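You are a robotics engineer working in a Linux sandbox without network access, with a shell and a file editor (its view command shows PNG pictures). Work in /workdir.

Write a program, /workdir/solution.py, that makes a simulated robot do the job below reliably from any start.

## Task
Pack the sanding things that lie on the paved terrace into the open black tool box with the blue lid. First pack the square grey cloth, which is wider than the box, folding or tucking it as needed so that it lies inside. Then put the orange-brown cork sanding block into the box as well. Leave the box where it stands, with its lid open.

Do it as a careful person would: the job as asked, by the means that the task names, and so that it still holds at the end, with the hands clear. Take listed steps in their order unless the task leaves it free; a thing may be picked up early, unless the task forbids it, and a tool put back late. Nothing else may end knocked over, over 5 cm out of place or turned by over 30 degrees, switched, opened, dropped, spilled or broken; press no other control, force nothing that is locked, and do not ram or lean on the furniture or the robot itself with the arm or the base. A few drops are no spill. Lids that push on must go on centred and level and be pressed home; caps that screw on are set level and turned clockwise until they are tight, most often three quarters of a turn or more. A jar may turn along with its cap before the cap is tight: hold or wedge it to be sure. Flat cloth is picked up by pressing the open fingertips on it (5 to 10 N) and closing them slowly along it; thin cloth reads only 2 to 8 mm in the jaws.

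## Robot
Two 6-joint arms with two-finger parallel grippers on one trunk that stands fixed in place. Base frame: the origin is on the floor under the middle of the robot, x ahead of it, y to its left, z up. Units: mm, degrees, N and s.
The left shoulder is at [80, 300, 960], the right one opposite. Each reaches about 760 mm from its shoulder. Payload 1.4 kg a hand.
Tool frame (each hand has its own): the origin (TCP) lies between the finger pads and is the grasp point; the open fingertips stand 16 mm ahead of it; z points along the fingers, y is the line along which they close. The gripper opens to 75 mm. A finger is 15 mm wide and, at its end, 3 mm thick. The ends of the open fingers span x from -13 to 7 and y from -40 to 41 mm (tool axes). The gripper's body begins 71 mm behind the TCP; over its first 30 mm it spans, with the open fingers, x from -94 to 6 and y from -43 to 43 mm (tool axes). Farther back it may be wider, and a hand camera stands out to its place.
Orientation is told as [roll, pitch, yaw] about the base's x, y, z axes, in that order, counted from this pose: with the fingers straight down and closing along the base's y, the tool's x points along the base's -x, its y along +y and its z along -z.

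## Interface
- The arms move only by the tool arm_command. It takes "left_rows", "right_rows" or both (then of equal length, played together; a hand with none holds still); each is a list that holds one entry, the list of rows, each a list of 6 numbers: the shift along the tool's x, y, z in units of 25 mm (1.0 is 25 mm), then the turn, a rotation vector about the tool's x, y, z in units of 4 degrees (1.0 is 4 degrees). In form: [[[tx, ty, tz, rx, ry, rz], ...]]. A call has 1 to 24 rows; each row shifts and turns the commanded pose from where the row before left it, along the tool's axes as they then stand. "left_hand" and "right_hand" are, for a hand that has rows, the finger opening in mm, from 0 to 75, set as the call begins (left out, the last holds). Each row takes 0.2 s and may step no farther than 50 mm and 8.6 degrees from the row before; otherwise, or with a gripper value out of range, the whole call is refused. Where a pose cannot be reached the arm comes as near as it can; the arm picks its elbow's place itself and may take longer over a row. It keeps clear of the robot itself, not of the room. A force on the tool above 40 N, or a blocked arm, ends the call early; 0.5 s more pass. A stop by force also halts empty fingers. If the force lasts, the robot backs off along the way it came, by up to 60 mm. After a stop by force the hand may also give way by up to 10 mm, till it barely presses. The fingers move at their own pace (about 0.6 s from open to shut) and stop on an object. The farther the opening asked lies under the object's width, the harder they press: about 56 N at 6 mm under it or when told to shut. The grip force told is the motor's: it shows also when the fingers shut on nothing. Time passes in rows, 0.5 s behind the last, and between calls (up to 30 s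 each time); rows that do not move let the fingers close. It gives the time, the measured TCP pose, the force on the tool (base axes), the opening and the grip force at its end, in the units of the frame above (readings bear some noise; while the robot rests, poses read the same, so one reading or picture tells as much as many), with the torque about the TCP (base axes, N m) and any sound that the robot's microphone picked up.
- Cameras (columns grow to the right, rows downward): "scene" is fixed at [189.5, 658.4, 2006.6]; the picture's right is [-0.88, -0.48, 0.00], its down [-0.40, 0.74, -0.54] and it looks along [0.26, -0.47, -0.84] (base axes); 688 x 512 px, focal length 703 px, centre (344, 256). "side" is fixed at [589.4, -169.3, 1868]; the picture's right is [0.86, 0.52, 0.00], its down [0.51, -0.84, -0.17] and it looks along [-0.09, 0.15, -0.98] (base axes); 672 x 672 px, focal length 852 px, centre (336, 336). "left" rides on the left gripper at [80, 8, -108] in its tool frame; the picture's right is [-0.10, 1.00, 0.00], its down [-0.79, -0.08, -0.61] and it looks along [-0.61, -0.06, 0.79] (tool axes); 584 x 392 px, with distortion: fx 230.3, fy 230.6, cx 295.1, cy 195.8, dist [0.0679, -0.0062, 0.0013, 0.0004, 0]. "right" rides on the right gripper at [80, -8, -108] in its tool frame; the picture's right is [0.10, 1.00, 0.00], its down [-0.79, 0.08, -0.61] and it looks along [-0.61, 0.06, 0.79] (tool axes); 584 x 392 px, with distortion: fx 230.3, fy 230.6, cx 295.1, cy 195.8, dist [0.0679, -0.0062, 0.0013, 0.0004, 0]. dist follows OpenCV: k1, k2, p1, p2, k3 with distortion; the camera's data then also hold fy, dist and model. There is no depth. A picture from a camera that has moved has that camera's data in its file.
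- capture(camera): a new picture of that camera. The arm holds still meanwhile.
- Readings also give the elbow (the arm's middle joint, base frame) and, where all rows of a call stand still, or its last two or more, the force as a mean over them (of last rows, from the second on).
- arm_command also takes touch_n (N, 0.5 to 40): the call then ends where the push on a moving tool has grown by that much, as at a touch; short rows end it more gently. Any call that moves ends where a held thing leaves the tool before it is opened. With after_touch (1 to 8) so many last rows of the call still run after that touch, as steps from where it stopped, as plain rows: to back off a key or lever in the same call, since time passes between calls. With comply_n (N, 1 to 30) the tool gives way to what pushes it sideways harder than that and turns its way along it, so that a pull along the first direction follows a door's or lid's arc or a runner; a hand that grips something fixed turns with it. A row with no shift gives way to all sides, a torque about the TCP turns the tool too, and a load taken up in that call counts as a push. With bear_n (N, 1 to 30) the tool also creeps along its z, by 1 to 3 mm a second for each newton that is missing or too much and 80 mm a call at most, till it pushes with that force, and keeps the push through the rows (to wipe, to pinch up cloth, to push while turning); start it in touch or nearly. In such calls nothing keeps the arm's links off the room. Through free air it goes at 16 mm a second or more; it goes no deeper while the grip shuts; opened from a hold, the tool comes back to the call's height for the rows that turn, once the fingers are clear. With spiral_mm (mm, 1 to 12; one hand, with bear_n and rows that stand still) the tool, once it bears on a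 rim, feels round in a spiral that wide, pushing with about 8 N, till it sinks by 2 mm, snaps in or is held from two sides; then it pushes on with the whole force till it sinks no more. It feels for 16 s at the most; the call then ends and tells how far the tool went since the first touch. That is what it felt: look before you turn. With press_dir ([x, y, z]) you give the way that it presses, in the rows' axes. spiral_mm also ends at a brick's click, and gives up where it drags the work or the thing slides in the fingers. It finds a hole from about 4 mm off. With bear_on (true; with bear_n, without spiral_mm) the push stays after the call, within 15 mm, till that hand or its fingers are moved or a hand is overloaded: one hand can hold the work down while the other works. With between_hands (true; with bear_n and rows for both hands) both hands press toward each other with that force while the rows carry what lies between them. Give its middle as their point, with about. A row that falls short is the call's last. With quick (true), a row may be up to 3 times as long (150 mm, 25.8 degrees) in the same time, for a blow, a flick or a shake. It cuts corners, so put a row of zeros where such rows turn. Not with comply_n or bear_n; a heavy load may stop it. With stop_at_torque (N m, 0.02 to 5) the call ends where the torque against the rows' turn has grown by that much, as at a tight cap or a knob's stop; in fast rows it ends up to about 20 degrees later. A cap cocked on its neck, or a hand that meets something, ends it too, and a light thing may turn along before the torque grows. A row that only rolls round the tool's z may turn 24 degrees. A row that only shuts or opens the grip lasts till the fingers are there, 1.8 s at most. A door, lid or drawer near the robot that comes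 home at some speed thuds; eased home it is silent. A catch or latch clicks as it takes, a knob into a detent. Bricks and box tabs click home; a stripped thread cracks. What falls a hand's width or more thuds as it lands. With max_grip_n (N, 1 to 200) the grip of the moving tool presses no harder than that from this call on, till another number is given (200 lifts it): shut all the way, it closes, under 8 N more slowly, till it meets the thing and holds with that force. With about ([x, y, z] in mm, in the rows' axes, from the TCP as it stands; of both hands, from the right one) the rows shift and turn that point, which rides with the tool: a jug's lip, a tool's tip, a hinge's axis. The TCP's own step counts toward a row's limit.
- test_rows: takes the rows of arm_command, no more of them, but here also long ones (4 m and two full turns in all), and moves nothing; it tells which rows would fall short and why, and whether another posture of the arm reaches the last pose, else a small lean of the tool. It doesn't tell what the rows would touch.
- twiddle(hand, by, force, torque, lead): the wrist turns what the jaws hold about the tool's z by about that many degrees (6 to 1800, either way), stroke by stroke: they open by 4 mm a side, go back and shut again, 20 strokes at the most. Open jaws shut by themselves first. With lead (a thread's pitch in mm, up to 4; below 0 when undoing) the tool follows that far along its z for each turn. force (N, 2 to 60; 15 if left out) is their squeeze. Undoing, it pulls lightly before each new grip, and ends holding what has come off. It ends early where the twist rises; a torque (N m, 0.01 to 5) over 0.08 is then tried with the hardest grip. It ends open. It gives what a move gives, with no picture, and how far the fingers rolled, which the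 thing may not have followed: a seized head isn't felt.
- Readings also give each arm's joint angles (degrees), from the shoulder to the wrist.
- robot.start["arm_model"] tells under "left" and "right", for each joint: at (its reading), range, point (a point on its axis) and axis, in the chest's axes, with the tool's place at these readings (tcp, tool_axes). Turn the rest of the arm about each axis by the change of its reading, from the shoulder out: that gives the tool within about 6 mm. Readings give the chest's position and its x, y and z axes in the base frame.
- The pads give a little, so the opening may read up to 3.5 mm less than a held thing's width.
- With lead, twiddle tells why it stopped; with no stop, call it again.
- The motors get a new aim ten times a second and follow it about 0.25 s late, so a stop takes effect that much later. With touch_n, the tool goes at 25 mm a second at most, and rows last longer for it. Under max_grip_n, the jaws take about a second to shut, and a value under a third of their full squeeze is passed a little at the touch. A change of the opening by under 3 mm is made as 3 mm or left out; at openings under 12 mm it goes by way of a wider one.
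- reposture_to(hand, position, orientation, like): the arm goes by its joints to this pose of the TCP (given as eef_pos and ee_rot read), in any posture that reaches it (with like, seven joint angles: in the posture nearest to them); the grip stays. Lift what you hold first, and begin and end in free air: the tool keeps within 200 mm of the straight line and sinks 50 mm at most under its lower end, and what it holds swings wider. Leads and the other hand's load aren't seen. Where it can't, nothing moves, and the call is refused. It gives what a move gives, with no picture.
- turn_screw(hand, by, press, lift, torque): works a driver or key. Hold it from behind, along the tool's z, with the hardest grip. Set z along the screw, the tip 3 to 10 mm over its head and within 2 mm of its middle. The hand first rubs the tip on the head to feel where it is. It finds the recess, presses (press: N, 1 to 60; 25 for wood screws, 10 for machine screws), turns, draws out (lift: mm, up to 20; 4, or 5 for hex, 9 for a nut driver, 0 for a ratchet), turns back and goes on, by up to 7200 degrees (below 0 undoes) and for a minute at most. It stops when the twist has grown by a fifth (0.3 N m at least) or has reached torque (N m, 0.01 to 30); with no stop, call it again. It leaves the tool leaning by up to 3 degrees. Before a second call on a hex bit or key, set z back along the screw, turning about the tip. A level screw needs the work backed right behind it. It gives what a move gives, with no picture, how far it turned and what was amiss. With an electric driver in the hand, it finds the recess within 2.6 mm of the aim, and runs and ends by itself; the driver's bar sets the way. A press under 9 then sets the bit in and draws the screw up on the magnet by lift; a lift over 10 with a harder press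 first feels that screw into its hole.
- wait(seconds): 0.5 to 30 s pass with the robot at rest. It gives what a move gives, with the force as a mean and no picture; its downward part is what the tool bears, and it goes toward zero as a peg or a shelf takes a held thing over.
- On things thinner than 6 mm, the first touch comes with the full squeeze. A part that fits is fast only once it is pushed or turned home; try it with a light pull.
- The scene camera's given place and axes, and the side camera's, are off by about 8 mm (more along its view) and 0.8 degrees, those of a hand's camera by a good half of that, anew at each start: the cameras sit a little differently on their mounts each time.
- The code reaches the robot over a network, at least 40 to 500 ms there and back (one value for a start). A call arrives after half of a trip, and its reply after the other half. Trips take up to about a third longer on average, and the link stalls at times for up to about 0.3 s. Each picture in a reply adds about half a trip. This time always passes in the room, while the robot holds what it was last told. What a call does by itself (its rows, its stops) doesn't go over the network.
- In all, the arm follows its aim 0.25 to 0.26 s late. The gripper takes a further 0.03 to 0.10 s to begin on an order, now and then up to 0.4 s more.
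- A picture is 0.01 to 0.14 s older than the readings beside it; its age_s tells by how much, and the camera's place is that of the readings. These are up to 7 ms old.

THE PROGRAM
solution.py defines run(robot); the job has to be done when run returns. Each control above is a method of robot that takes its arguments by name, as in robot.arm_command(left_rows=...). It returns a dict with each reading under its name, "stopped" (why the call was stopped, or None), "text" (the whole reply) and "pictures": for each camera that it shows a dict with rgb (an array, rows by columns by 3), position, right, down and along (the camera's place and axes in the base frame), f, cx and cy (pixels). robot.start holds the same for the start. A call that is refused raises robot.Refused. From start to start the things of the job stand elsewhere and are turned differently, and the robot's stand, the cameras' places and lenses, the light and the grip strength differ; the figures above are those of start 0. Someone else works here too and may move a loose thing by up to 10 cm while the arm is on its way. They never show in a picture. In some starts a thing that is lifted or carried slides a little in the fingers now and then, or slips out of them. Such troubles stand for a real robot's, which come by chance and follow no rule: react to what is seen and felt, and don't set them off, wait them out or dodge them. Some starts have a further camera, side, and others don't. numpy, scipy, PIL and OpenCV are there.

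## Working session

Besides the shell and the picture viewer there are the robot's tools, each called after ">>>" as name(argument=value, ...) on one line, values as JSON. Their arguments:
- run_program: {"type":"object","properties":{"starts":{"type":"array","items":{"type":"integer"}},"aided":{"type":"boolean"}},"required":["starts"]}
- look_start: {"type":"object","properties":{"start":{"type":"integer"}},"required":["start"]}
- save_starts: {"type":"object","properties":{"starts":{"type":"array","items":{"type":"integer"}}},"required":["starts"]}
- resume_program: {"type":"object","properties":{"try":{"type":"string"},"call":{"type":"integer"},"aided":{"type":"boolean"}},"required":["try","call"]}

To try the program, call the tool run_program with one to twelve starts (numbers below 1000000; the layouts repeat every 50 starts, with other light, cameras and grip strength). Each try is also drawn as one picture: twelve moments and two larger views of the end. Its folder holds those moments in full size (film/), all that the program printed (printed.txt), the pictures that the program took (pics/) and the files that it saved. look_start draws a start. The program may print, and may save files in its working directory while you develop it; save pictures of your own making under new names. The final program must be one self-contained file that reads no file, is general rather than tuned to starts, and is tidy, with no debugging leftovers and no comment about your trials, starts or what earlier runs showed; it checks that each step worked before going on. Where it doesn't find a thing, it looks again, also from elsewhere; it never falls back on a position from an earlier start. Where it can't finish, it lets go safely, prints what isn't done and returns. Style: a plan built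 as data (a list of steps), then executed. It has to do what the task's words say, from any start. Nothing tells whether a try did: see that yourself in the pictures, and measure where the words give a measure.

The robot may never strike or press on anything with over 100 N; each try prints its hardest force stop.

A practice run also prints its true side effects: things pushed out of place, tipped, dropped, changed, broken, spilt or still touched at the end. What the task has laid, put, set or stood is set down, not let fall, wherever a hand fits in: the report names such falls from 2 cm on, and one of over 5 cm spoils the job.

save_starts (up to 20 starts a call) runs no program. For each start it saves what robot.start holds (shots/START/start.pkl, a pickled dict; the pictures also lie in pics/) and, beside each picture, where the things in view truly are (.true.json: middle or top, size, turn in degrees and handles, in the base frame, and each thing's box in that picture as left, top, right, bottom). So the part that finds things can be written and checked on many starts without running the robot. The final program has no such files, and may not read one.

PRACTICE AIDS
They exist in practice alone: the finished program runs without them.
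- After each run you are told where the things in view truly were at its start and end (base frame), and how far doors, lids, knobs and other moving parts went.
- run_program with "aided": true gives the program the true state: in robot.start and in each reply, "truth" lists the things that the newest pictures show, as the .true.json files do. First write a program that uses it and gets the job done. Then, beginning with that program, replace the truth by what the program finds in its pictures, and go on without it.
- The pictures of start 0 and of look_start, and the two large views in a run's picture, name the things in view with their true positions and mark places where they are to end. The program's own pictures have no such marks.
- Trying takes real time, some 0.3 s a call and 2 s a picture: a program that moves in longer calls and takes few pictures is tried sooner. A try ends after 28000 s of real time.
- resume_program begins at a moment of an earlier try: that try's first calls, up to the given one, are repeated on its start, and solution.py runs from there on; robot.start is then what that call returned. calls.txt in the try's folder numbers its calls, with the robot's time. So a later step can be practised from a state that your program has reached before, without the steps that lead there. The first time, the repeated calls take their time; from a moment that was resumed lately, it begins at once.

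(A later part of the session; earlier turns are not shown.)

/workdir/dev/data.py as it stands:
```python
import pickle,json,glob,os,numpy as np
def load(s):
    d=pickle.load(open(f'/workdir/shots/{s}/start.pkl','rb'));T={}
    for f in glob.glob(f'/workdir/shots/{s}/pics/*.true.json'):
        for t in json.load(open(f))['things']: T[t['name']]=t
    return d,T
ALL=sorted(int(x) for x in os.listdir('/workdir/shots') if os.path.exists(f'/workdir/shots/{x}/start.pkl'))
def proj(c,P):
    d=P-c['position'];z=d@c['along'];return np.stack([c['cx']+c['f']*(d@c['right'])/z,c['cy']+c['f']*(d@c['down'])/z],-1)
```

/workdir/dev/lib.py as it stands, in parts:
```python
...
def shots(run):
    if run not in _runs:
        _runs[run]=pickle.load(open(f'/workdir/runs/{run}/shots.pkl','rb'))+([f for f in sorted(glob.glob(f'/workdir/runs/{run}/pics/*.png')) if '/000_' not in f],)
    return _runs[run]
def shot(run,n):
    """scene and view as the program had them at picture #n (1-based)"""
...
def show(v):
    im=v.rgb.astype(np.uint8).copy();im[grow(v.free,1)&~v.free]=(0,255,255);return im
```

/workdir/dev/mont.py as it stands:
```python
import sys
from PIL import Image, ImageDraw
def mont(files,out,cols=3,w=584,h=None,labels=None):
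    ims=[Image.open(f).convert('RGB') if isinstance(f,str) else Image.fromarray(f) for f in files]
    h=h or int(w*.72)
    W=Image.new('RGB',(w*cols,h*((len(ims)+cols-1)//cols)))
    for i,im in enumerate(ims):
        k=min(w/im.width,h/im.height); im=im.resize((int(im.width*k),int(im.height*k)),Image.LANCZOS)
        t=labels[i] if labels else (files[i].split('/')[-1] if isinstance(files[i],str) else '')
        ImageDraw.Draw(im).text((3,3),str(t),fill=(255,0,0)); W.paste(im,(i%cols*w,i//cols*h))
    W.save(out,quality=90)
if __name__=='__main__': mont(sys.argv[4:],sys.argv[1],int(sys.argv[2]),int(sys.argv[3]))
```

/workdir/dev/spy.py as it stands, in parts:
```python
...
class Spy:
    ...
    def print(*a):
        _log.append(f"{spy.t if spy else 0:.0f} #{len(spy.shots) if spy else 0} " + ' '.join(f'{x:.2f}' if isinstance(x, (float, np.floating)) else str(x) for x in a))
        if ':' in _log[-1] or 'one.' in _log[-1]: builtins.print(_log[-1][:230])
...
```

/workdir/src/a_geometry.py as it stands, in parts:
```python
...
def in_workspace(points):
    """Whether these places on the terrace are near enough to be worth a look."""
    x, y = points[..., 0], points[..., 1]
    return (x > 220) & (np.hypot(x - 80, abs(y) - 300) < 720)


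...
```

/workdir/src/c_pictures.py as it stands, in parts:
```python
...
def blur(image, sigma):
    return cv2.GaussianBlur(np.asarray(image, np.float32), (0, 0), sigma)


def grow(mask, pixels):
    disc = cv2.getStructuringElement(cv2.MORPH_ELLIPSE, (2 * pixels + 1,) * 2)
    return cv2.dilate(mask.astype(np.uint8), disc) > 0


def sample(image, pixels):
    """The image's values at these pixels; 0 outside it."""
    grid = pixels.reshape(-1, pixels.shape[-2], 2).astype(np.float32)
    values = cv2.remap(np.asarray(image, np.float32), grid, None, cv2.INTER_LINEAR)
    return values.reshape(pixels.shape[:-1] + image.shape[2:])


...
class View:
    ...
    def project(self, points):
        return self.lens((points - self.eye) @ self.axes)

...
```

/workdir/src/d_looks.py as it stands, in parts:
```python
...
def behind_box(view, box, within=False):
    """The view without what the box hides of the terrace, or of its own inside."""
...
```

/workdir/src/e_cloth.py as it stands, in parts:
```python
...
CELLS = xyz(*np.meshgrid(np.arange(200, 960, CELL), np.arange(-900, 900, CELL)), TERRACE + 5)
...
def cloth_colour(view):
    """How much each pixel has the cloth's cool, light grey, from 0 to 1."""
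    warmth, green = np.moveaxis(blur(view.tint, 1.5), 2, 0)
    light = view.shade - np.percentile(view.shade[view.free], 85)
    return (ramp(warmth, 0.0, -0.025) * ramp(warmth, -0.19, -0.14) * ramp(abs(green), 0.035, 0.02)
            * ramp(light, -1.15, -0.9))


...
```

View /workdir/pics/a.jpg

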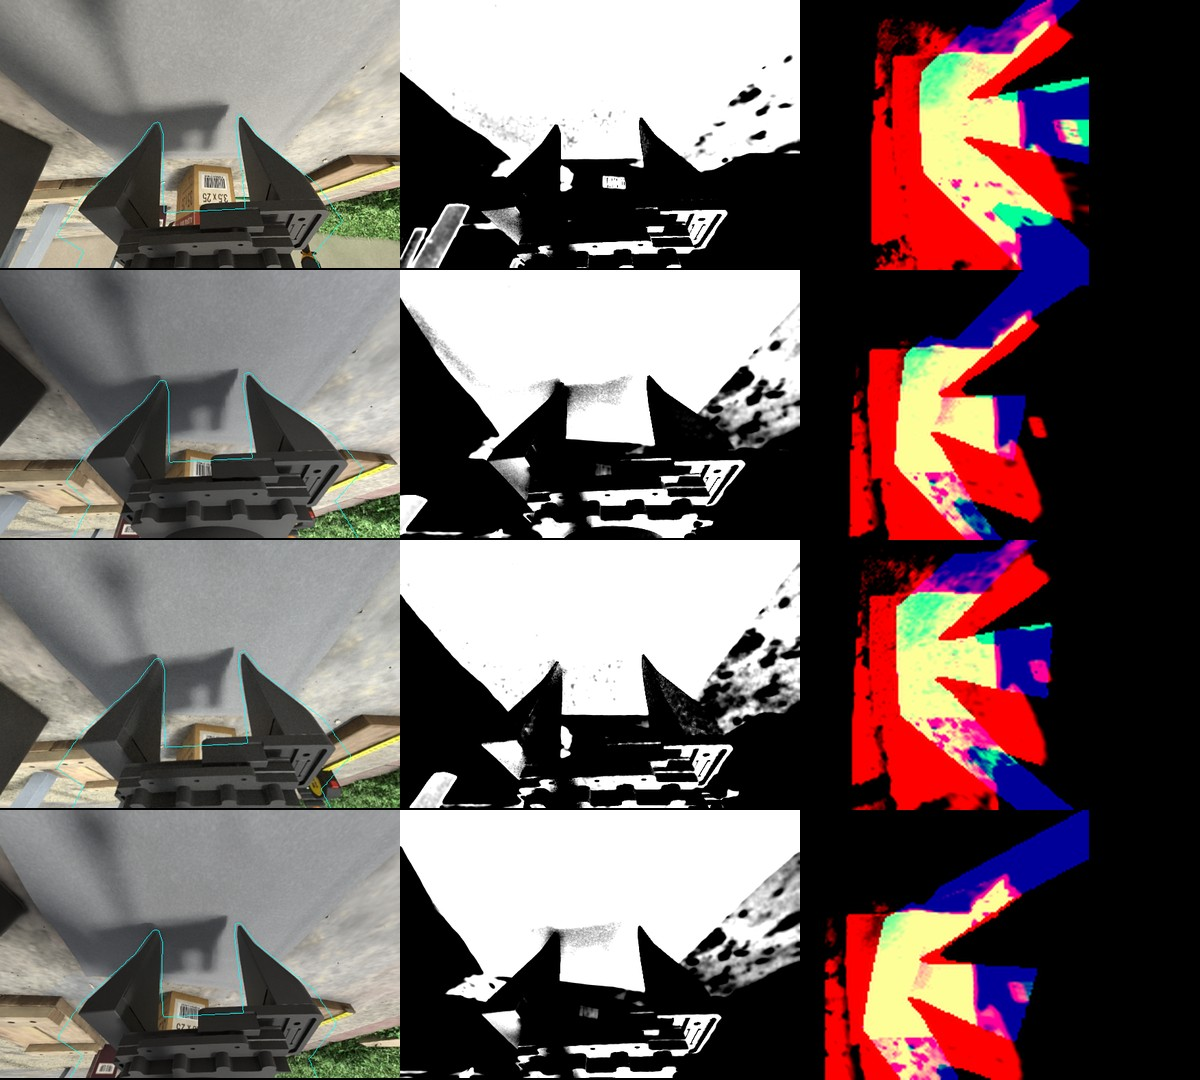

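>>> run_program(starts=[50,53,54,56,59,62,66,69], aided=true)

```text
start 50: the program ran to its end; ended at 98 s after 44 calls; force stops 0; side effects: none; picture: runs/011_start50/film.png
truly, at the start (base frame, mm): rag middle [609.0, 389.0, 803.0], its own corners [[747.0, 524.0, 803.0], [483.0, 528.0, 804.0], [476.0, 261.0, 803.0], [740.0, 258.0, 804.0]], 100% lying open; tool box middle [620.0, 20.0, 861.0], turned -90.0 degrees; sanding block middle [549.0, -259.0, 815.0], turned -56.0 degrees; started screw middle [770.0, -353.0, 845.0], turned -90.0 degrees; wood chip middle [778.0, 254.0, 801.0], turned 10.0 degrees; brown screw box left flap middle [798.0, 414.0, 910.0], turned to 6.0 degrees (shut 0.0, open 110.0); short batten middle [813.0, -353.0, 827.0], turned 0.0 degrees; pointed picket middle [769.0, -516.0, 809.0], turned -90.0 degrees
truly, at the end (base frame, mm): rag middle [645.0, 395.0, 820.0], its own corners [[658.0, 479.0, 807.0], [637.0, 483.0, 808.0], [603.0, 331.0, 802.0], [690.0, 322.0, 806.0]], 36% lying open; tool box middle [620.0, 20.0, 861.0], turned -90.0 degrees; sanding block middle [549.0, -259.0, 815.0], turned -56.0 degrees; brown screw box left flap middle [798.0, 414.0, 910.0], turned to 6.0 degrees (shut 0.0, open 110.0); brown screw box lock tab middle [853.0, 363.0, 912.0], turned to 22.0 degrees (shut -89.0, open 110.0); wood chip middle [778.0, 254.0, 801.0], turned 10.0 degrees
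truly, parts that move: brown screw box left flap turns from 0 (shut) to 110 (open) degrees: 6 at the start, 6 to 6 on the way, 6 at the end; brown screw box lock tab turns from -89 (shut) to 110 (open) degrees: 22 at the start, 22 to 22 on the way, 22 at the end; tool box lid turns from 0 (shut) to 105 (open) degrees: 105 at the start, 105 to 105 on the way, 105 at the end; brown screw box lid turns from 0 (shut) to 170 (open) degrees: 177.2 at the start, 177.2 to 177.2 on the way, 177.2 at the end; brown screw box right flap turns from 0 (shut) to 110 (open) degrees: 14 at the start, 14 to 14 on the way, 14 at the end; tape hook slides from 0 (shut) to 56 (open) mm: 56 at the start, 56 to 56 on the way, 56 at the end; outer tape length slides from 0 (shut) to 56 (open) mm: 56 at the start, 56 to 56 on the way, 56 at the end
82 #9 Could not lower the cloth into the box: practice drop
97 #13 Done: the cloth and the sanding block lie in the tool box.

start 53: the program ran to its end; ended at 84 s after 43 calls; force stops 0; side effects: none; picture: runs/011_start53/film.png
truly, at the start (base frame, mm): rag middle [509.0, 389.0, 803.0], its own corners [[647.0, 524.0, 803.0], [383.0, 528.0, 804.0], [376.0, 261.0, 803.0], [640.0, 258.0, 804.0]], 100% lying open; tool box middle [483.0, 21.0, 861.0], turned -71.0 degrees; sanding block middle [379.0, -290.0, 815.0], turned 63.0 degrees; started screw middle [670.0, -353.0, 845.0], turned -90.0 degrees; short batten middle [713.0, -353.0, 827.0], turned 0.0 degrees; pointed picket middle [669.0, -516.0, 809.0], turned -90.0 degrees; tool box lid middle [648.0, 79.0, 1017.0], turned to 105.0 degrees (shut 0.0, open 105.0); started screw middle [758.0, -353.0, 845.0], turned -90.0 degrees; brown screw box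 middle [763.0, 392.0, 854.0], turned -18.0 degrees; pointed picket middle [758.0, -516.0, 809.0], turned -90.0 degrees; brown screw box lid middle [788.0, 470.0, 913.0], turned to 177.2 degrees (shut 0.0, open 170.0); wood chip middle [669.0, 617.0, 801.0], turned 25.0 degrees
truly, at the end (base frame, mm): rag middle [485.0, 400.0, 828.0], its own corners [[535.0, 428.0, 805.0], [461.0, 355.0, 803.0], [420.0, 382.0, 809.0], [551.0, 365.0, 803.0]], 29% lying open; tool box middle [483.0, 21.0, 861.0], turned -71.0 degrees; sanding block middle [379.0, -290.0, 815.0], turned 63.0 degrees; brown screw box left flap middle [698.0, 414.0, 910.0], turned to 6.0 degrees (shut 0.0, open 110.0)
truly, parts that move: tool box lid turns from 0 (shut) to 105 (open) degrees: 105 at the start, 105 to 105 on the way, 105 at the end; brown screw box lid turns from 0 (shut) to 170 (open) degrees: 177.2 at the start, 177.2 to 177.2 on the way, 177.2 at the end; brown screw box left flap turns from 0 (shut) to 110 (open) degrees: 6 at the start, 6 to 6 on the way, 6 at the end; brown screw box lock tab turns from -89 (shut) to 110 (open) degrees: 22 at the start, 22 to 22 on the way, 22 at the end; brown screw box right flap turns from 0 (shut) to 110 (open) degrees: 14 at the start, 14 to 14 on the way, 14 at the end; tape hook slides from 0 (shut) to 56 (open) mm: 56 at the start, 56 to 56 on the way, 56 at the end; outer tape length slides from 0 (shut) to 56 (open) mm: 56 at the start, 56 to 56 on the way, 56 at the end; middle tape length slides from 0 (shut) to 56 (open) mm: 56 at the start, 56 to 56 on the way, 56 at the end
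67 #9 Could not lower the cloth into the box: practice drop
84 #13 Done: the cloth and the sanding block lie in the tool box.

start 54: the program ran to its end; ended at 89 s after 45 calls; force stops 0; side effects: none; picture: runs/011_start54/film.png
truly, at the start (base frame, mm): rag middle [559.0, 389.0, 803.0], its own corners [[697.0, 524.0, 803.0], [433.0, 528.0, 804.0], [426.0, 261.0, 803.0], [690.0, 258.0, 804.0]], 100% lying open; tool box middle [576.0, -11.0, 861.0], turned -84.0 degrees; sanding block middle [510.0, -309.0, 815.0], turned -22.0 degrees; started screw middle [720.0, -353.0, 845.0], turned -90.0 degrees; wood chip middle [728.0, 254.0, 801.0], turned 10.0 degrees; brown screw box left flap middle [748.0, 414.0, 910.0], turned to 6.0 degrees (shut 0.0, open 110.0); short batten middle [763.0, -353.0, 827.0], turned 0.0 degrees; pointed picket middle [719.0, -516.0, 809.0], turned -90.0 degrees; brown screw box lock tab middle [803.0, 363.0, 912.0], turned to 22.0 degrees (shut -89.0, open 110.0); started screw middle [808.0, -353.0, 845.0], turned -90.0 degrees; brown screw box middle [813.0, 392.0, 854.0], turned -18.0 degrees; wood chip middle [827.0, 303.0, 801.0], turned -40.0 degrees
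truly, at the end (base frame, mm): rag middle [578.0, 179.0, 874.0], its own corners [[665.0, 181.0, 868.0], [546.0, 241.0, 804.0], [462.0, 159.0, 870.0], [638.0, 101.0, 807.0]], 22% lying open; tool box middle [576.0, -11.0, 861.0], turned -84.0 degrees; sanding block middle [510.0, -309.0, 815.0], turned -22.0 degrees; brown screw box left flap middle [748.0, 414.0, 910.0], turned to 6.0 degrees (shut 0.0, open 110.0); wood chip middle [728.0, 254.0, 801.0], turned 10.0 degrees; brown screw box lock tab middle [803.0, 363.0, 912.0], turned to 22.0 degrees (shut -89.0, open 110.0); tool box lid middle [750.0, 8.0, 1017.0], turned to 105.0 degrees (shut 0.0, open 105.0); brown screw box middle [813.0, 392.0, 854.0], turned -18.0 degrees
truly, parts that move: brown screw box left flap turns from 0 (shut) to 110 (open) degrees: 6 at the start, 6 to 6 on the way, 6 at the end; brown screw box lock tab turns from -89 (shut) to 110 (open) degrees: 22 at the start, 22 to 22 on the way, 22 at the end; tool box lid turns from 0 (shut) to 105 (open) degrees: 105 at the start, 105 to 105 on the way, 105 at the end; brown screw box lid turns from 0 (shut) to 170 (open) degrees: 177.2 at the start, 177.2 to 177.2 on the way, 177.2 at the end; brown screw box right flap turns from 0 (shut) to 110 (open) degrees: 14 at the start, 14 to 14 on the way, 14 at the end; tape hook slides from 0 (shut) to 56 (open) mm: 56 at the start, 56 to 56 on the way, 56 at the end; outer tape length slides from 0 (shut) to 56 (open) mm: 56 at the start, 56 to 56 on the way, 56 at the end; middle tape length slides from 0 (shut) to 56 (open) mm: 56 at the start, 56 to 56 on the way, 56 at the end
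74 #9 Could not lower the cloth into the box: practice drop
88 #13 Done: the cloth and the sanding block lie in the tool box.

start 56: the program ran to its end; ended at 82 s after 43 calls; force stops 0; side effects: none; picture: runs/011_start56/film.png
truly, at the start (base frame, mm): rag middle [509.0, 439.0, 803.0], its own corners [[647.0, 574.0, 803.0], [383.0, 578.0, 804.0], [376.0, 311.0, 803.0], [640.0, 308.0, 804.0]], 100% lying open; tool box middle [520.0, 70.0, 861.0], turned -90.0 degrees; sanding block middle [454.0, -264.0, 815.0], turned 36.0 degrees; started screw middle [670.0, -303.0, 845.0], turned -90.0 degrees; pointed picket middle [669.0, -466.0, 809.0], turned -90.0 degrees; short batten middle [713.0, -303.0, 827.0], turned 0.0 degrees; pointed picket middle [758.0, -466.0, 809.0], turned -90.0 degrees; brown screw box left flap middle [698.0, 464.0, 910.0], turned to 6.0 degrees (shut 0.0, open 110.0)
truly, at the end (base frame, mm): rag middle [540.0, 320.0, 822.0], its own corners [[670.0, 379.0, 803.0], [549.0, 343.0, 803.0], [493.0, 294.0, 803.0], [546.0, 270.0, 833.0]], 30% lying open; tool box middle [520.0, 70.0, 861.0], turned -90.0 degrees; sanding block middle [454.0, -264.0, 815.0], turned 36.0 degrees; brown screw box left flap middle [698.0, 464.0, 910.0], turned to 6.0 degrees (shut 0.0, open 110.0); brown screw box lock tab middle [753.0, 413.0, 912.0], turned to 22.0 degrees (shut -89.0, open 110.0); tool box lid middle [695.0, 70.0, 1017.0], turned to 105.0 degrees (shut 0.0, open 105.0); brown screw box middle [763.0, 442.0, 854.0], turned -18.0 degrees
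truly, parts that move: brown screw box left flap turns from 0 (shut) to 110 (open) degrees: 6 at the start, 6 to 6 on the way, 6 at the end; brown screw box lock tab turns from -89 (shut) to 110 (open) degrees: 22 at the start, 22 to 22 on the way, 22 at the end; tool box lid turns from 0 (shut) to 105 (open) degrees: 105 at the start, 105 to 105 on the way, 105 at the end; brown screw box lid turns from 0 (shut) to 170 (open) degrees: 177.2 at the start, 177.2 to 177.2 on the way, 177.2 at the end; brown screw box right flap turns from 0 (shut) to 110 (open) degrees: 14 at the start, 14 to 14 on the way, 14 at the end; tape hook slides from 0 (shut) to 56 (open) mm: 56 at the start, 56 to 56 on the way, 56 at the end
68 #9 Could not lower the cloth into the box: practice drop
81 #13 Done: the cloth and the sanding block lie in the tool box.

start 59: the program ran to its end; ended at 115 s after 47 calls; force stops 0; side effects: none; picture: runs/011_start59/film.png
truly, at the start (base frame, mm): rag middle [609.0, 389.0, 803.0], its own corners [[747.0, 524.0, 803.0], [483.0, 528.0, 804.0], [476.0, 261.0, 803.0], [740.0, 258.0, 804.0]], 100% lying open; tool box middle [593.0, 35.0, 861.0], turned 85.0 degrees; sanding block middle [573.0, -358.0, 815.0], turned -53.0 degrees; tool box lid middle [419.0, 50.0, 1017.0], turned to 105.0 degrees (shut 0.0, open 105.0); started screw middle [770.0, -353.0, 845.0], turned -90.0 degrees; short batten middle [813.0, -353.0, 827.0], turned 0.0 degrees; pointed picket middle [769.0, -516.0, 809.0], turned -90.0 degrees
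truly, at the end (base frame, mm): rag middle [616.0, 141.0, 823.0], its own corners [[686.0, 42.0, 825.0], [505.0, 91.0, 829.0], [527.0, 227.0, 812.0], [700.0, 193.0, 814.0]], 36% lying open; tool box middle [593.0, 35.0, 861.0], turned 85.0 degrees; sanding block middle [573.0, -358.0, 815.0], turned -53.0 degrees; brown screw box left flap middle [798.0, 414.0, 910.0], turned to 6.0 degrees (shut 0.0, open 110.0); brown screw box lock tab middle [853.0, 363.0, 912.0], turned to 22.0 degrees (shut -89.0, open 110.0); wood chip middle [778.0, 254.0, 801.0], turned 10.0 degrees; brown screw box middle [863.0, 392.0, 854.0], turned -18.0 degrees; brown screw box lid middle [888.0, 470.0, 913.0], turned to 177.2 degrees (shut 0.0, open 170.0); tool box lid middle [419.0, 50.0, 1017.0], turned to 105.0 degrees (shut 0.0, open 105.0); brown screw box right flap middle [928.0, 370.0, 912.0], turned to 14.0 degrees (shut 0.0, open 110.0); wood chip middle [877.0, 303.0, 801.0], turned -40.0 degrees
truly, parts that move: tool box lid turns from 0 (shut) to 105 (open) degrees: 105 at the start, 105 to 105 on the way, 105 at the end; brown screw box left flap turns from 0 (shut) to 110 (open) degrees: 6 at the start, 6 to 6 on the way, 6 at the end; brown screw box lock tab turns from -89 (shut) to 110 (open) degrees: 22 at the start, 22 to 22 on the way, 22 at the end; brown screw box lid turns from 0 (shut) to 170 (open) degrees: 177.2 at the start, 177.2 to 177.2 on the way, 177.2 at the end; brown screw box right flap turns from 0 (shut) to 110 (open) degrees: 14 at the start, 14 to 14 on the way, 14 at the end; tape hook slides from 0 (shut) to 56 (open) mm: 56 at the start, 56 to 56 on the way, 56 at the end; outer tape length slides from 0 (shut) to 56 (open) mm: 56 at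 the start, 56 to 56 on the way, 56 at the end
92 #9 Could not lower the cloth into the box: practice drop
114 #13 Done: the cloth and the sanding block lie in the tool box.

start 62: the program ran to its end; ended at 95 s after 43 calls; force stops 0; side effects: none; picture: runs/011_start62/film.png
truly, at the start (base frame, mm): rag middle [509.0, 439.0, 803.0], its own corners [[647.0, 574.0, 803.0], [383.0, 578.0, 804.0], [376.0, 311.0, 803.0], [640.0, 308.0, 804.0]], 100% lying open; tool box middle [446.0, 45.0, 861.0], turned -93.0 degrees; sanding block middle [458.0, -251.0, 815.0], turned 164.0 degrees; started screw middle [670.0, -303.0, 845.0], turned -90.0 degrees; short batten middle [713.0, -303.0, 827.0], turned 0.0 degrees; pointed picket middle [669.0, -466.0, 809.0], turned -90.0 degrees; tool box lid middle [620.0, 35.0, 1017.0], turned to 105.0 degrees (shut 0.0, open 105.0); started screw middle [758.0, -303.0, 845.0], turned -90.0 degrees; brown screw box left flap middle [698.0, 464.0, 910.0], turned to 6.0 degrees (shut 0.0, open 110.0); pointed picket middle [758.0, -466.0, 809.0], turned -90.0 degrees; brown screw box lock tab middle [753.0, 413.0, 912.0], turned to 22.0 degrees (shut -89.0, open 110.0); wood chip middle [777.0, 353.0, 801.0], turned -40.0 degrees; brown screw box middle [763.0, 442.0, 854.0], turned -18.0 degrees
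truly, at the end (base frame, mm): rag middle [368.0, 146.0, 887.0], its own corners [[474.0, 154.0, 810.0], [338.0, 169.0, 920.0], [330.0, 114.0, 845.0], [363.0, 185.0, 807.0]], 21% lying open; tool box middle [446.0, 45.0, 861.0], turned -93.0 degrees; sanding block middle [458.0, -251.0, 815.0], turned 164.0 degrees; tool box lid middle [620.0, 35.0, 1017.0], turned to 105.0 degrees (shut 0.0, open 105.0); brown screw box left flap middle [698.0, 464.0, 910.0], turned to 6.0 degrees (shut 0.0, open 110.0); brown screw box lock tab middle [753.0, 413.0, 912.0], turned to 22.0 degrees (shut -89.0, open 110.0)
truly, parts that move: tool box lid turns from 0 (shut) to 105 (open) degrees: 105 at the start, 105 to 105 on the way, 105 at the end; brown screw box left flap turns from 0 (shut) to 110 (open) degrees: 6 at the start, 6 to 6 on the way, 6 at the end; brown screw box lock tab turns from -89 (shut) to 110 (open) degrees: 22 at the start, 22 to 22 on the way, 22 at the end; brown screw box lid turns from 0 (shut) to 170 (open) degrees: 177.2 at the start, 177.2 to 177.2 on the way, 177.2 at the end; brown screw box right flap turns from 0 (shut) to 110 (open) degrees: 14 at the start, 14 to 14 on the way, 14 at the end; tape hook slides from 0 (shut) to 56 (open) mm: 56 at the start, 56 to 56 on the way, 56 at the end; outer tape length slides from 0 (shut) to 56 (open) mm: 56 at the start, 56 to 56 on the way, 56 at the end; middle tape length slides from 0 (shut) to 56 (open) mm: 56 at the start, 56 to 56 on the way, 56 at the end
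79 #9 Could not lower the cloth into the box: practice drop
95 #13 Done: the cloth and the sanding block lie in the tool box.

start 66: the program ran to its end; ended at 76 s after 41 calls; force stops 0; side effects: none; picture: runs/011_start66/film.png
truly, at the start (base frame, mm): rag middle [509.0, 389.0, 803.0], its own corners [[647.0, 524.0, 803.0], [383.0, 528.0, 804.0], [376.0, 261.0, 803.0], [640.0, 258.0, 804.0]], 100% lying open; tool box middle [487.0, 37.0, 861.0], turned -97.0 degrees; sanding block middle [438.0, -299.0, 815.0], turned 159.0 degrees; short batten middle [713.0, -353.0, 827.0], turned 0.0 degrees; pointed picket middle [669.0, -516.0, 809.0], turned -90.0 degrees; started screw middle [758.0, -353.0, 845.0], turned -90.0 degrees; brown screw box left flap middle [698.0, 414.0, 910.0], turned to 6.0 degrees (shut 0.0, open 110.0); pointed picket middle [758.0, -516.0, 809.0], turned -90.0 degrees; tool box lid middle [660.0, 15.0, 1017.0], turned to 105.0 degrees (shut 0.0, open 105.0)
truly, at the end (base frame, mm): rag middle [546.0, 337.0, 818.0], its own corners [[569.0, 428.0, 805.0], [480.0, 342.0, 803.0], [487.0, 327.0, 812.0], [619.0, 267.0, 802.0]], 36% lying open; tool box middle [487.0, 37.0, 861.0], turned -97.0 degrees; sanding block middle [438.0, -299.0, 815.0], turned 159.0 degrees; brown screw box left flap middle [698.0, 414.0, 910.0], turned to 6.0 degrees (shut 0.0, open 110.0); brown screw box lock tab middle [753.0, 363.0, 912.0], turned to 22.0 degrees (shut -89.0, open 110.0); brown screw box middle [763.0, 392.0, 854.0], turned -18.0 degrees; brown screw box lid middle [788.0, 470.0, 913.0], turned to 177.2 degrees (shut 0.0, open 170.0); tool box lid middle [660.0, 15.0, 1017.0], turned to 105.0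 degrees (shut 0.0, open 105.0)
truly, parts that move: brown screw box left flap turns from 0 (shut) to 110 (open) degrees: 6 at the start, 6 to 6 on the way, 6 at the end; tool box lid turns from 0 (shut) to 105 (open) degrees: 105 at the start, 105 to 105 on the way, 105 at the end; brown screw box lock tab turns from -89 (shut) to 110 (open) degrees: 22 at the start, 22 to 22 on the way, 22 at the end; brown screw box lid turns from 0 (shut) to 170 (open) degrees: 177.2 at the start, 177.2 to 177.2 on the way, 177.2 at the end; brown screw box right flap turns from 0 (shut) to 110 (open) degrees: 14 at the start, 14 to 14 on the way, 14 at the end; tape hook slides from 0 (shut) to 56 (open) mm: 56 at the start, 56 to 56 on the way, 56 at the end; outer tape length slides from 0 (shut) to 56 (open) mm: 56 at the start, 56 to 56 on the way, 56 at the end; middle tape length slides from 0 (shut) to 56 (open) mm: 56 at the start, 56 to 56 on the way, 56 at the end
61 #9 Could not lower the cloth into the box: practice drop
75 #13 Done: the cloth and the sanding block lie in the tool box.

start 69: the program ran to its end; ended at 78 s after 41 calls; force stops 0; side effects: none; picture: runs/011_start69/film.png
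truly, at the start (base frame, mm): rag middle [509.0, 389.0, 803.0], its own corners [[647.0, 524.0, 803.0], [383.0, 528.0, 804.0], [376.0, 261.0, 803.0], [640.0, 258.0, 804.0]], 100% lying open; tool box middle [485.0, 21.0, 861.0], turned -102.0 degrees; sanding block middle [506.0, -349.0, 815.0], turned 149.0 degrees; started screw middle [670.0, -353.0, 845.0], turned -90.0 degrees; brown screw box left flap middle [698.0, 414.0, 910.0], turned to 6.0 degrees (shut 0.0, open 110.0); short batten middle [713.0, -353.0, 827.0], turned 0.0 degrees; pointed picket middle [669.0, -516.0, 809.0], turned -90.0 degrees; brown screw box lock tab middle [753.0, 363.0, 912.0], turned to 22.0 degrees (shut -89.0, open 110.0); started screw middle [758.0, -353.0, 845.0], turned -90.0 degrees; brown screw box middle [763.0, 392.0, 854.0], turned -18.0 degrees; wood chip middle [777.0, 303.0, 801.0], turned -40.0 degrees; tool box lid middle [656.0, -15.0, 1017.0], turned to 105.0 degrees (shut 0.0, open 105.0); pointed picket middle [758.0, -516.0, 809.0], turned -90.0 degrees; wood chip middle [669.0, 617.0, 801.0], turned 25.0 degrees; brown screw box lid middle [788.0, 470.0, 913.0], turned to 177.2 degrees (shut 0.0, open 170.0); brown screw box right flap middle [828.0, 370.0, 912.0], turned to 14.0 degrees (shut 0.0, open 110.0)
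truly, at the end (base frame, mm): rag middle [544.0, 98.0, 830.0], its own corners [[445.0, 122.0, 814.0], [612.0, 178.0, 809.0], [535.0, 147.0, 809.0], [575.0, 4.0, 807.0]], 24% lying open; tool box middle [485.0, 21.0, 861.0], turned -102.0 degrees; sanding block middle [506.0, -349.0, 815.0], turned 149.0 degrees; brown screw box left flap middle [698.0, 414.0, 910.0], turned to 6.0 degrees (shut 0.0, open 110.0); wood chip middle [678.0, 254.0, 801.0], turned 10.0 degrees; brown screw box lock tab middle [753.0, 363.0, 912.0], turned to 22.0 degrees (shut -89.0, open 110.0); tool box lid middle [656.0, -15.0, 1017.0], turned to 105.0 degrees (shut 0.0, open 105.0); brown screw box middle [763.0, 392.0, 854.0], turned -18.0 degrees; wood chip middle [777.0, 303.0, 801.0], turned -40.0 degrees; brown screw box right flap middle [828.0, 370.0, 912.0], turned to 14.0 degrees (shut 0.0, open 110.0); brown screw box lid middle [788.0, 470.0, 913.0], turned to 177.2 degrees (shut 0.0, open 170.0); stray black screw middle [872.0, 262.0, 802.0], turned 39.0 degrees
truly, parts that move: brown screw box left flap turns from 0 (shut) to 110 (open) degrees: 6 at the start, 6 to 6 on the way, 6 at the end; brown screw box lock tab turns from -89 (shut) to 110 (open) degrees: 22 at the start, 22 to 22 on the way, 22 at the end; tool box lid turns from 0 (shut) to 105 (open) degrees: 105 at the start, 105 to 105 on the way, 105 at the end; brown screw box lid turns from 0 (shut) to 170 (open) degrees: 177.2 at the start, 177.2 to 177.2 on the way, 177.2 at the end; brown screw box right flap turns from 0 (shut) to 110 (open) degrees: 14 at the start, 14 to 14 on the way, 14 at the end; tape hook slides from 0 (shut) to 56 (open) mm: 56 at the start, 56 to 56 on the way, 56 at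 the end; outer tape length slides from 0 (shut) to 56 (open) mm: 56 at the start, 56 to 56 on the way, 56 at the end; middle tape length slides from 0 (shut) to 56 (open) mm: 56 at the start, 56 to 56 on the way, 56 at the end
63 #9 Could not lower the cloth into the box: practice drop
78 #13 Done: the cloth and the sanding block lie in the tool box.
```

```bash
cd /workdir/dev; cat > t_drop.py <<'E'
from lib import *
ims=[]
for s in sys.argv[1:]:
  run=f'011_start{s}'
  for n in (10,11,12,13):
    sc,v=shot(run,n);c=sc.truth['rag'][:3];u,w=v.project(c).astype(int);H=int(230*v.focal[0]/((c-v.eye)@v.axes[:,2]))
    im=show(v);m=cloth_colour(v)>.5;im[grow(m,1)&~m]=(255,0,0)
    ims.append(np.pad(im,((400,400),(400,400),(0,0)))[400+w-H:400+w+H,400+u-H:400+u+H])
mont(ims,'../pics/a.jpg',4,340,340)
E
rm ../pics/a.jpg; python t_drop.py 50 54 56 62
```

```text
(no output)
```

View /workdir/pics/a.jpg

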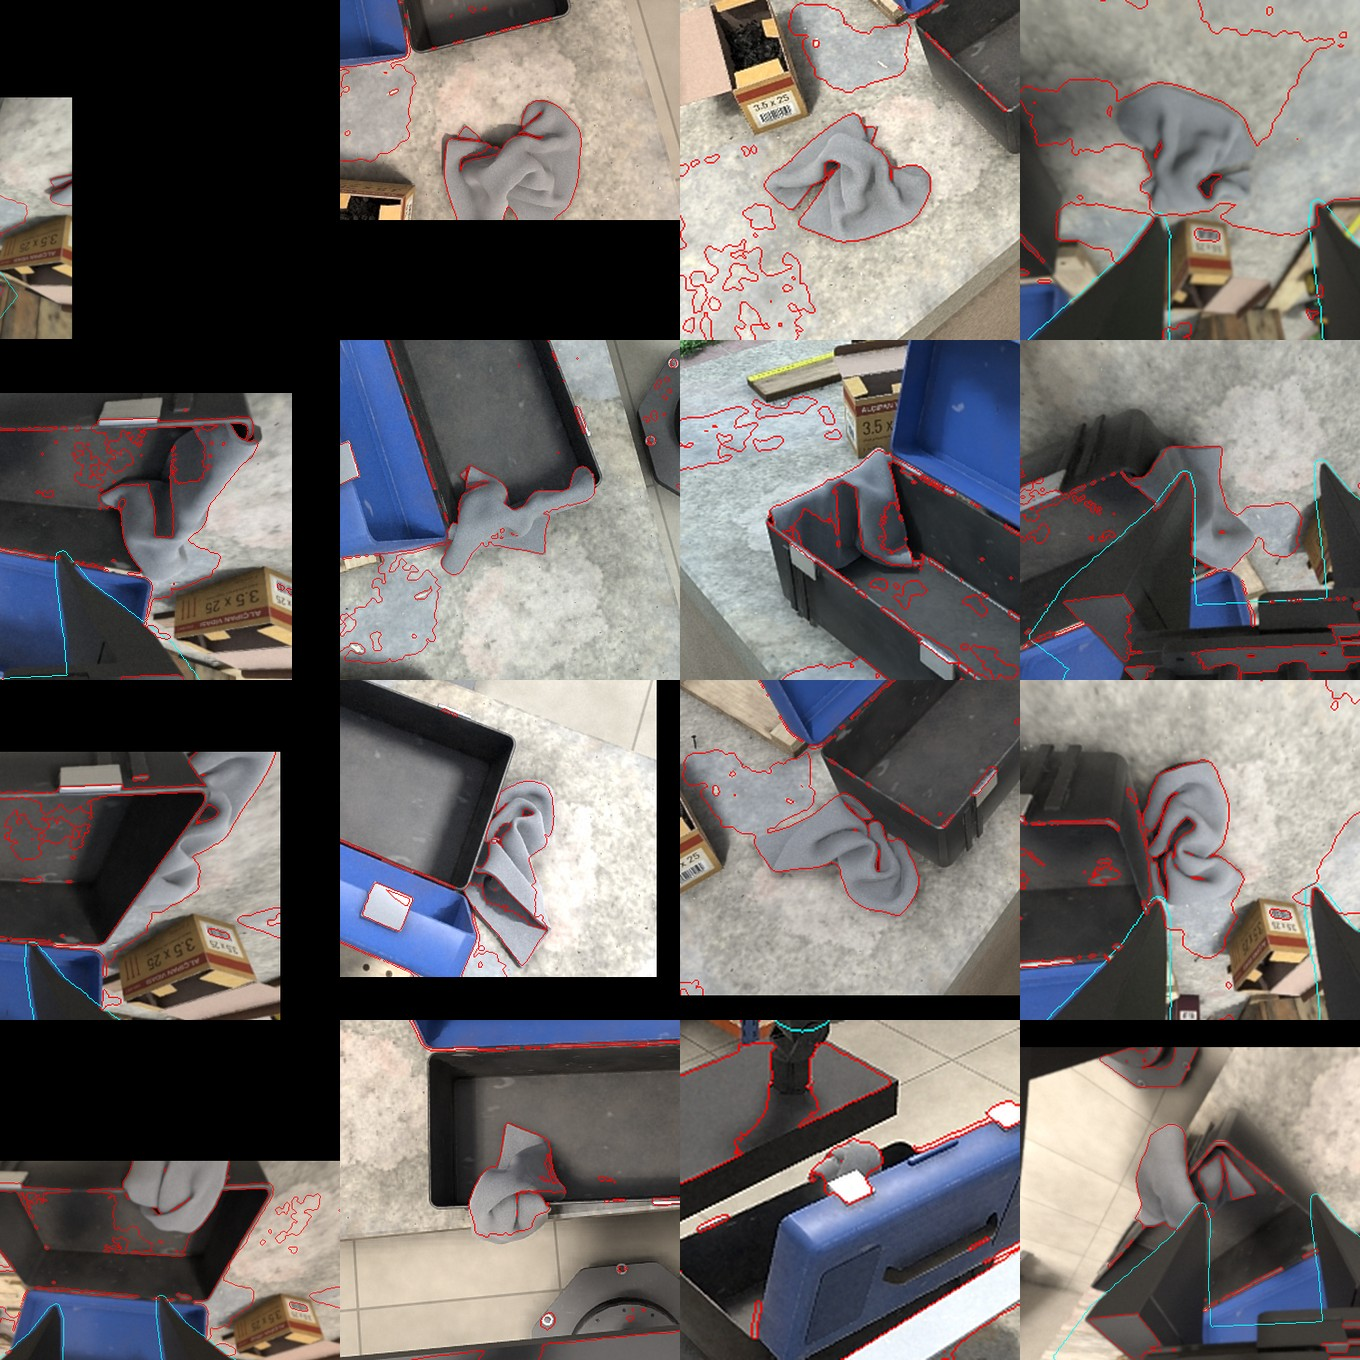

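```bash
cd /workdir/dev; cat > tmp.py <<'E'
from lib import *
rows=[]
for run in sorted(os.path.basename(p) for p in glob.glob('../runs/009*')+glob.glob('../runs/01*')):
    for n,s in enumerate(shots(run)[1],1):
        if s[1] not in('find the cloth','reach for the cloth'): continue
        sc,v=shot(run,n);st=int(run.split('start')[1]);c=np.array(load(st%50)[1]['rag']['centre'])
        red, green, blue = np.moveaxis(np.log(blur(v.rgb, 0.7) + 8), 2, 0);raw=red-blue;cast=np.median(raw-v.tint[...,0])
        px=v.project(CELLS);ok=sample(behind_box(v,sc.box).free,px)>.99;d=abs(CELLS-c)[...,:2].max(-1)
        cl=ok&(d<110);pv=ok&in_workspace(CELLS);pv2=ok&(d>150)&(d<260)&(CELLS[...,0]>c[0]-130)
        if cl.sum()<200 or pv2.sum()<100: continue
        T=sample(raw,px);Sh=sample(v.shade,px);lg=v.free&(v.shade>np.percentile(v.shade[v.free],70))
        rows.append((s[0]=='left',st,n,np.median(T[cl]),cast,np.median(T[pv]),np.median(T[pv2]),np.median(raw[lg]),np.median(Sh[cl])-np.median(Sh[pv2]),v.eye[2]))
R=np.array(rows);np.save('/tmp/R.npy',R)
for h in (0,1):
    r=R[(R[:,0]==h)&(R[:,9]>1020)];print(h,len(r))
    for k,nm in ((4,'black'),(5,'terrace'),(6,'ring'),(7,'light')): print('  ',nm,np.percentile(r[:,3]-r[:,k],[0,10,50,90,100])*100)
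    print('   mix',np.percentile(r[:,3]-(r[:,4]+r[:,7])/2,[0,10,50,90,100])*100,'pav-black',np.percentile(r[:,6]-r[:,4],[0,10,50,90,100])*100,'shade',np.percentile(r[:,8],[0,10,50,90,100])*100)
E
python tmp.py
```

```text
0 38
   black [-8.8 -8.  -6.2 -4.7 -3.2]
   terrace [-17.1 -15.8 -13.9 -12.5 -10.8]
   ring [-13.8 -13.1 -10.6  -7.1  -5.4]
   light [-17.4 -16.1 -15.1 -13.6 -11.5]
   mix [-12.5 -11.3 -10.6  -9.6  -7.4] pav-black [-3.4  0.2  4.1  8.   9.5] shade [-15.1 -12.6  -8.    1.2  16.5]
1 38
   black [-15.2 -14.1 -13.  -12.2 -11.7]
   terrace [-11.   -9.1  -8.2  -6.4  -3.3]
   ring [-13.6 -11.1  -9.5  -8.4  -6.1]
   light [-12.5 -11.9 -11.4 -10.7  -6.5]
   mix [-13.2 -12.7 -12.2 -11.7  -9.9] pav-black [-7.2 -5.1 -3.4 -1.9  1. ] shade [-18.  -15.2 -11.2 -10.1  -8.6]
```

```bash
cd /workdir/dev; cat > tmp.py <<'E'
from lib import *
for run in sorted(os.path.basename(p) for p in glob.glob('../runs/009*')+glob.glob('../runs/01*')):
    o=[];o2=[];o3=[]
    for n,s in enumerate(shots(run)[1],1):
        if s[0]!='left': continue
        sc,v=shot(run,n);st=int(run.split('start')[1]);c=np.array(load(st%50)[1]['rag']['centre'])
        red, green, blue = np.moveaxis(np.log(blur(v.rgb, 0.7) + 8), 2, 0);raw=red-blue;cast=np.median(raw-v.tint[...,0])
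        hand=~grow(v.free,12);l=np.log(blur(v.rgb,1.5)+1);raw1=l[...,0]-l[...,2];ref=np.median(raw1[hand]);o.append(ref)
        px=v.project(CELLS);ok=sample(behind_box(v,sc.box).free,px)>.99;d=abs(CELLS-c)[...,:2].max(-1);cl=ok&(d<110)
        if s[1] in('find the cloth','reach for the cloth'): o2.append(np.median(sample(raw,px)[cl])-ref)
        if s[1] in ('see that the cloth lies inside','check the cloth'):
            u,w=v.project(sc.truth['rag'][:3]+[0,0,20]).astype(int);o3=[np.median(raw[w-12:w+12,u-12:u+12])-ref,np.median(v.shade[w-12:w+12,u-12:u+12])-np.percentile(v.shade[v.free],85)]
    print(run,np.round(np.array(o)*100),np.round(np.array(o2)*100),np.round(np.array(o3)*100))
E
python tmp.py
```

```text
009_start11 [ 6. -6. -4.  6.  0.  6.  3.] [-13. -13.  -8.] [-12. -57.]
009_start24 [11.  3.  1. 11.  7. 12.  7.] [-14. -14.  -9.] [ -17. -174.]
009_start26 [17.  6.  9. 17. 14. 14.  7.] [-16. -16. -14.] [ -6. -30.]
009_start5 [ 7.  8. -3.  7.  2.  7. -4.] [-13. -13.  -9.] [ -5. -45.]
009_start7 [13.  1.  2. 13.  8.] [-16. -15. -10.] []
009_start8 [28. 18. 19. 28. 26. 29. 26.] [-16. -16. -14.] [-15. -54.]
010_start15 [14.  4.  2. 12. 13.  8.  8.] [-16. -14.  -9.] [ -14. -116.]
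010_start2 [21. 10.  9. 20. 17. 14.] [-17. -16. -13.] [ -16. -107.]
010_start24 [11.  1.  1. 12.  6.  6.] [-14. -14.  -8.] [ -11. -107.]
010_start5 [ 7.  8. -3.  7.  2. -4.] [-13. -14.  -8.] [ -4. -43.]
010_start7 [13.  2.  4. 13.  7. 11.] [-16. -15.  -9.] [-18. -89.]
011_start50 [ 8.  7. -2.  7.  4.  5.  8.] [-15. -14. -10.] []
011_start53 [20. 19.  8. 19. 13. 17. 19.] [-17. -16. -10.] []
011_start54 [ 3.  3. -6.  3. -2. -0. -2.] [-12. -12.  -7.] []
011_start56 [ 9.  9. -2.  8.  2.  7.  7.] [-15. -14.  -8.] []
011_start59 [11.  0.  1. 11.  7. 10.  8.] [-14. -14. -10.] []
011_start62 [18. 17.  7. 18. 13. 17. 10.] [-16. -16. -11.] []
011_start66 [16. 16. 12. 15. 11. 15. 16.] [-15. -15. -10.] []
011_start69 [12. 12.  7. 12.  6.  9.  7.] [-14. -14.  -8.] []
```

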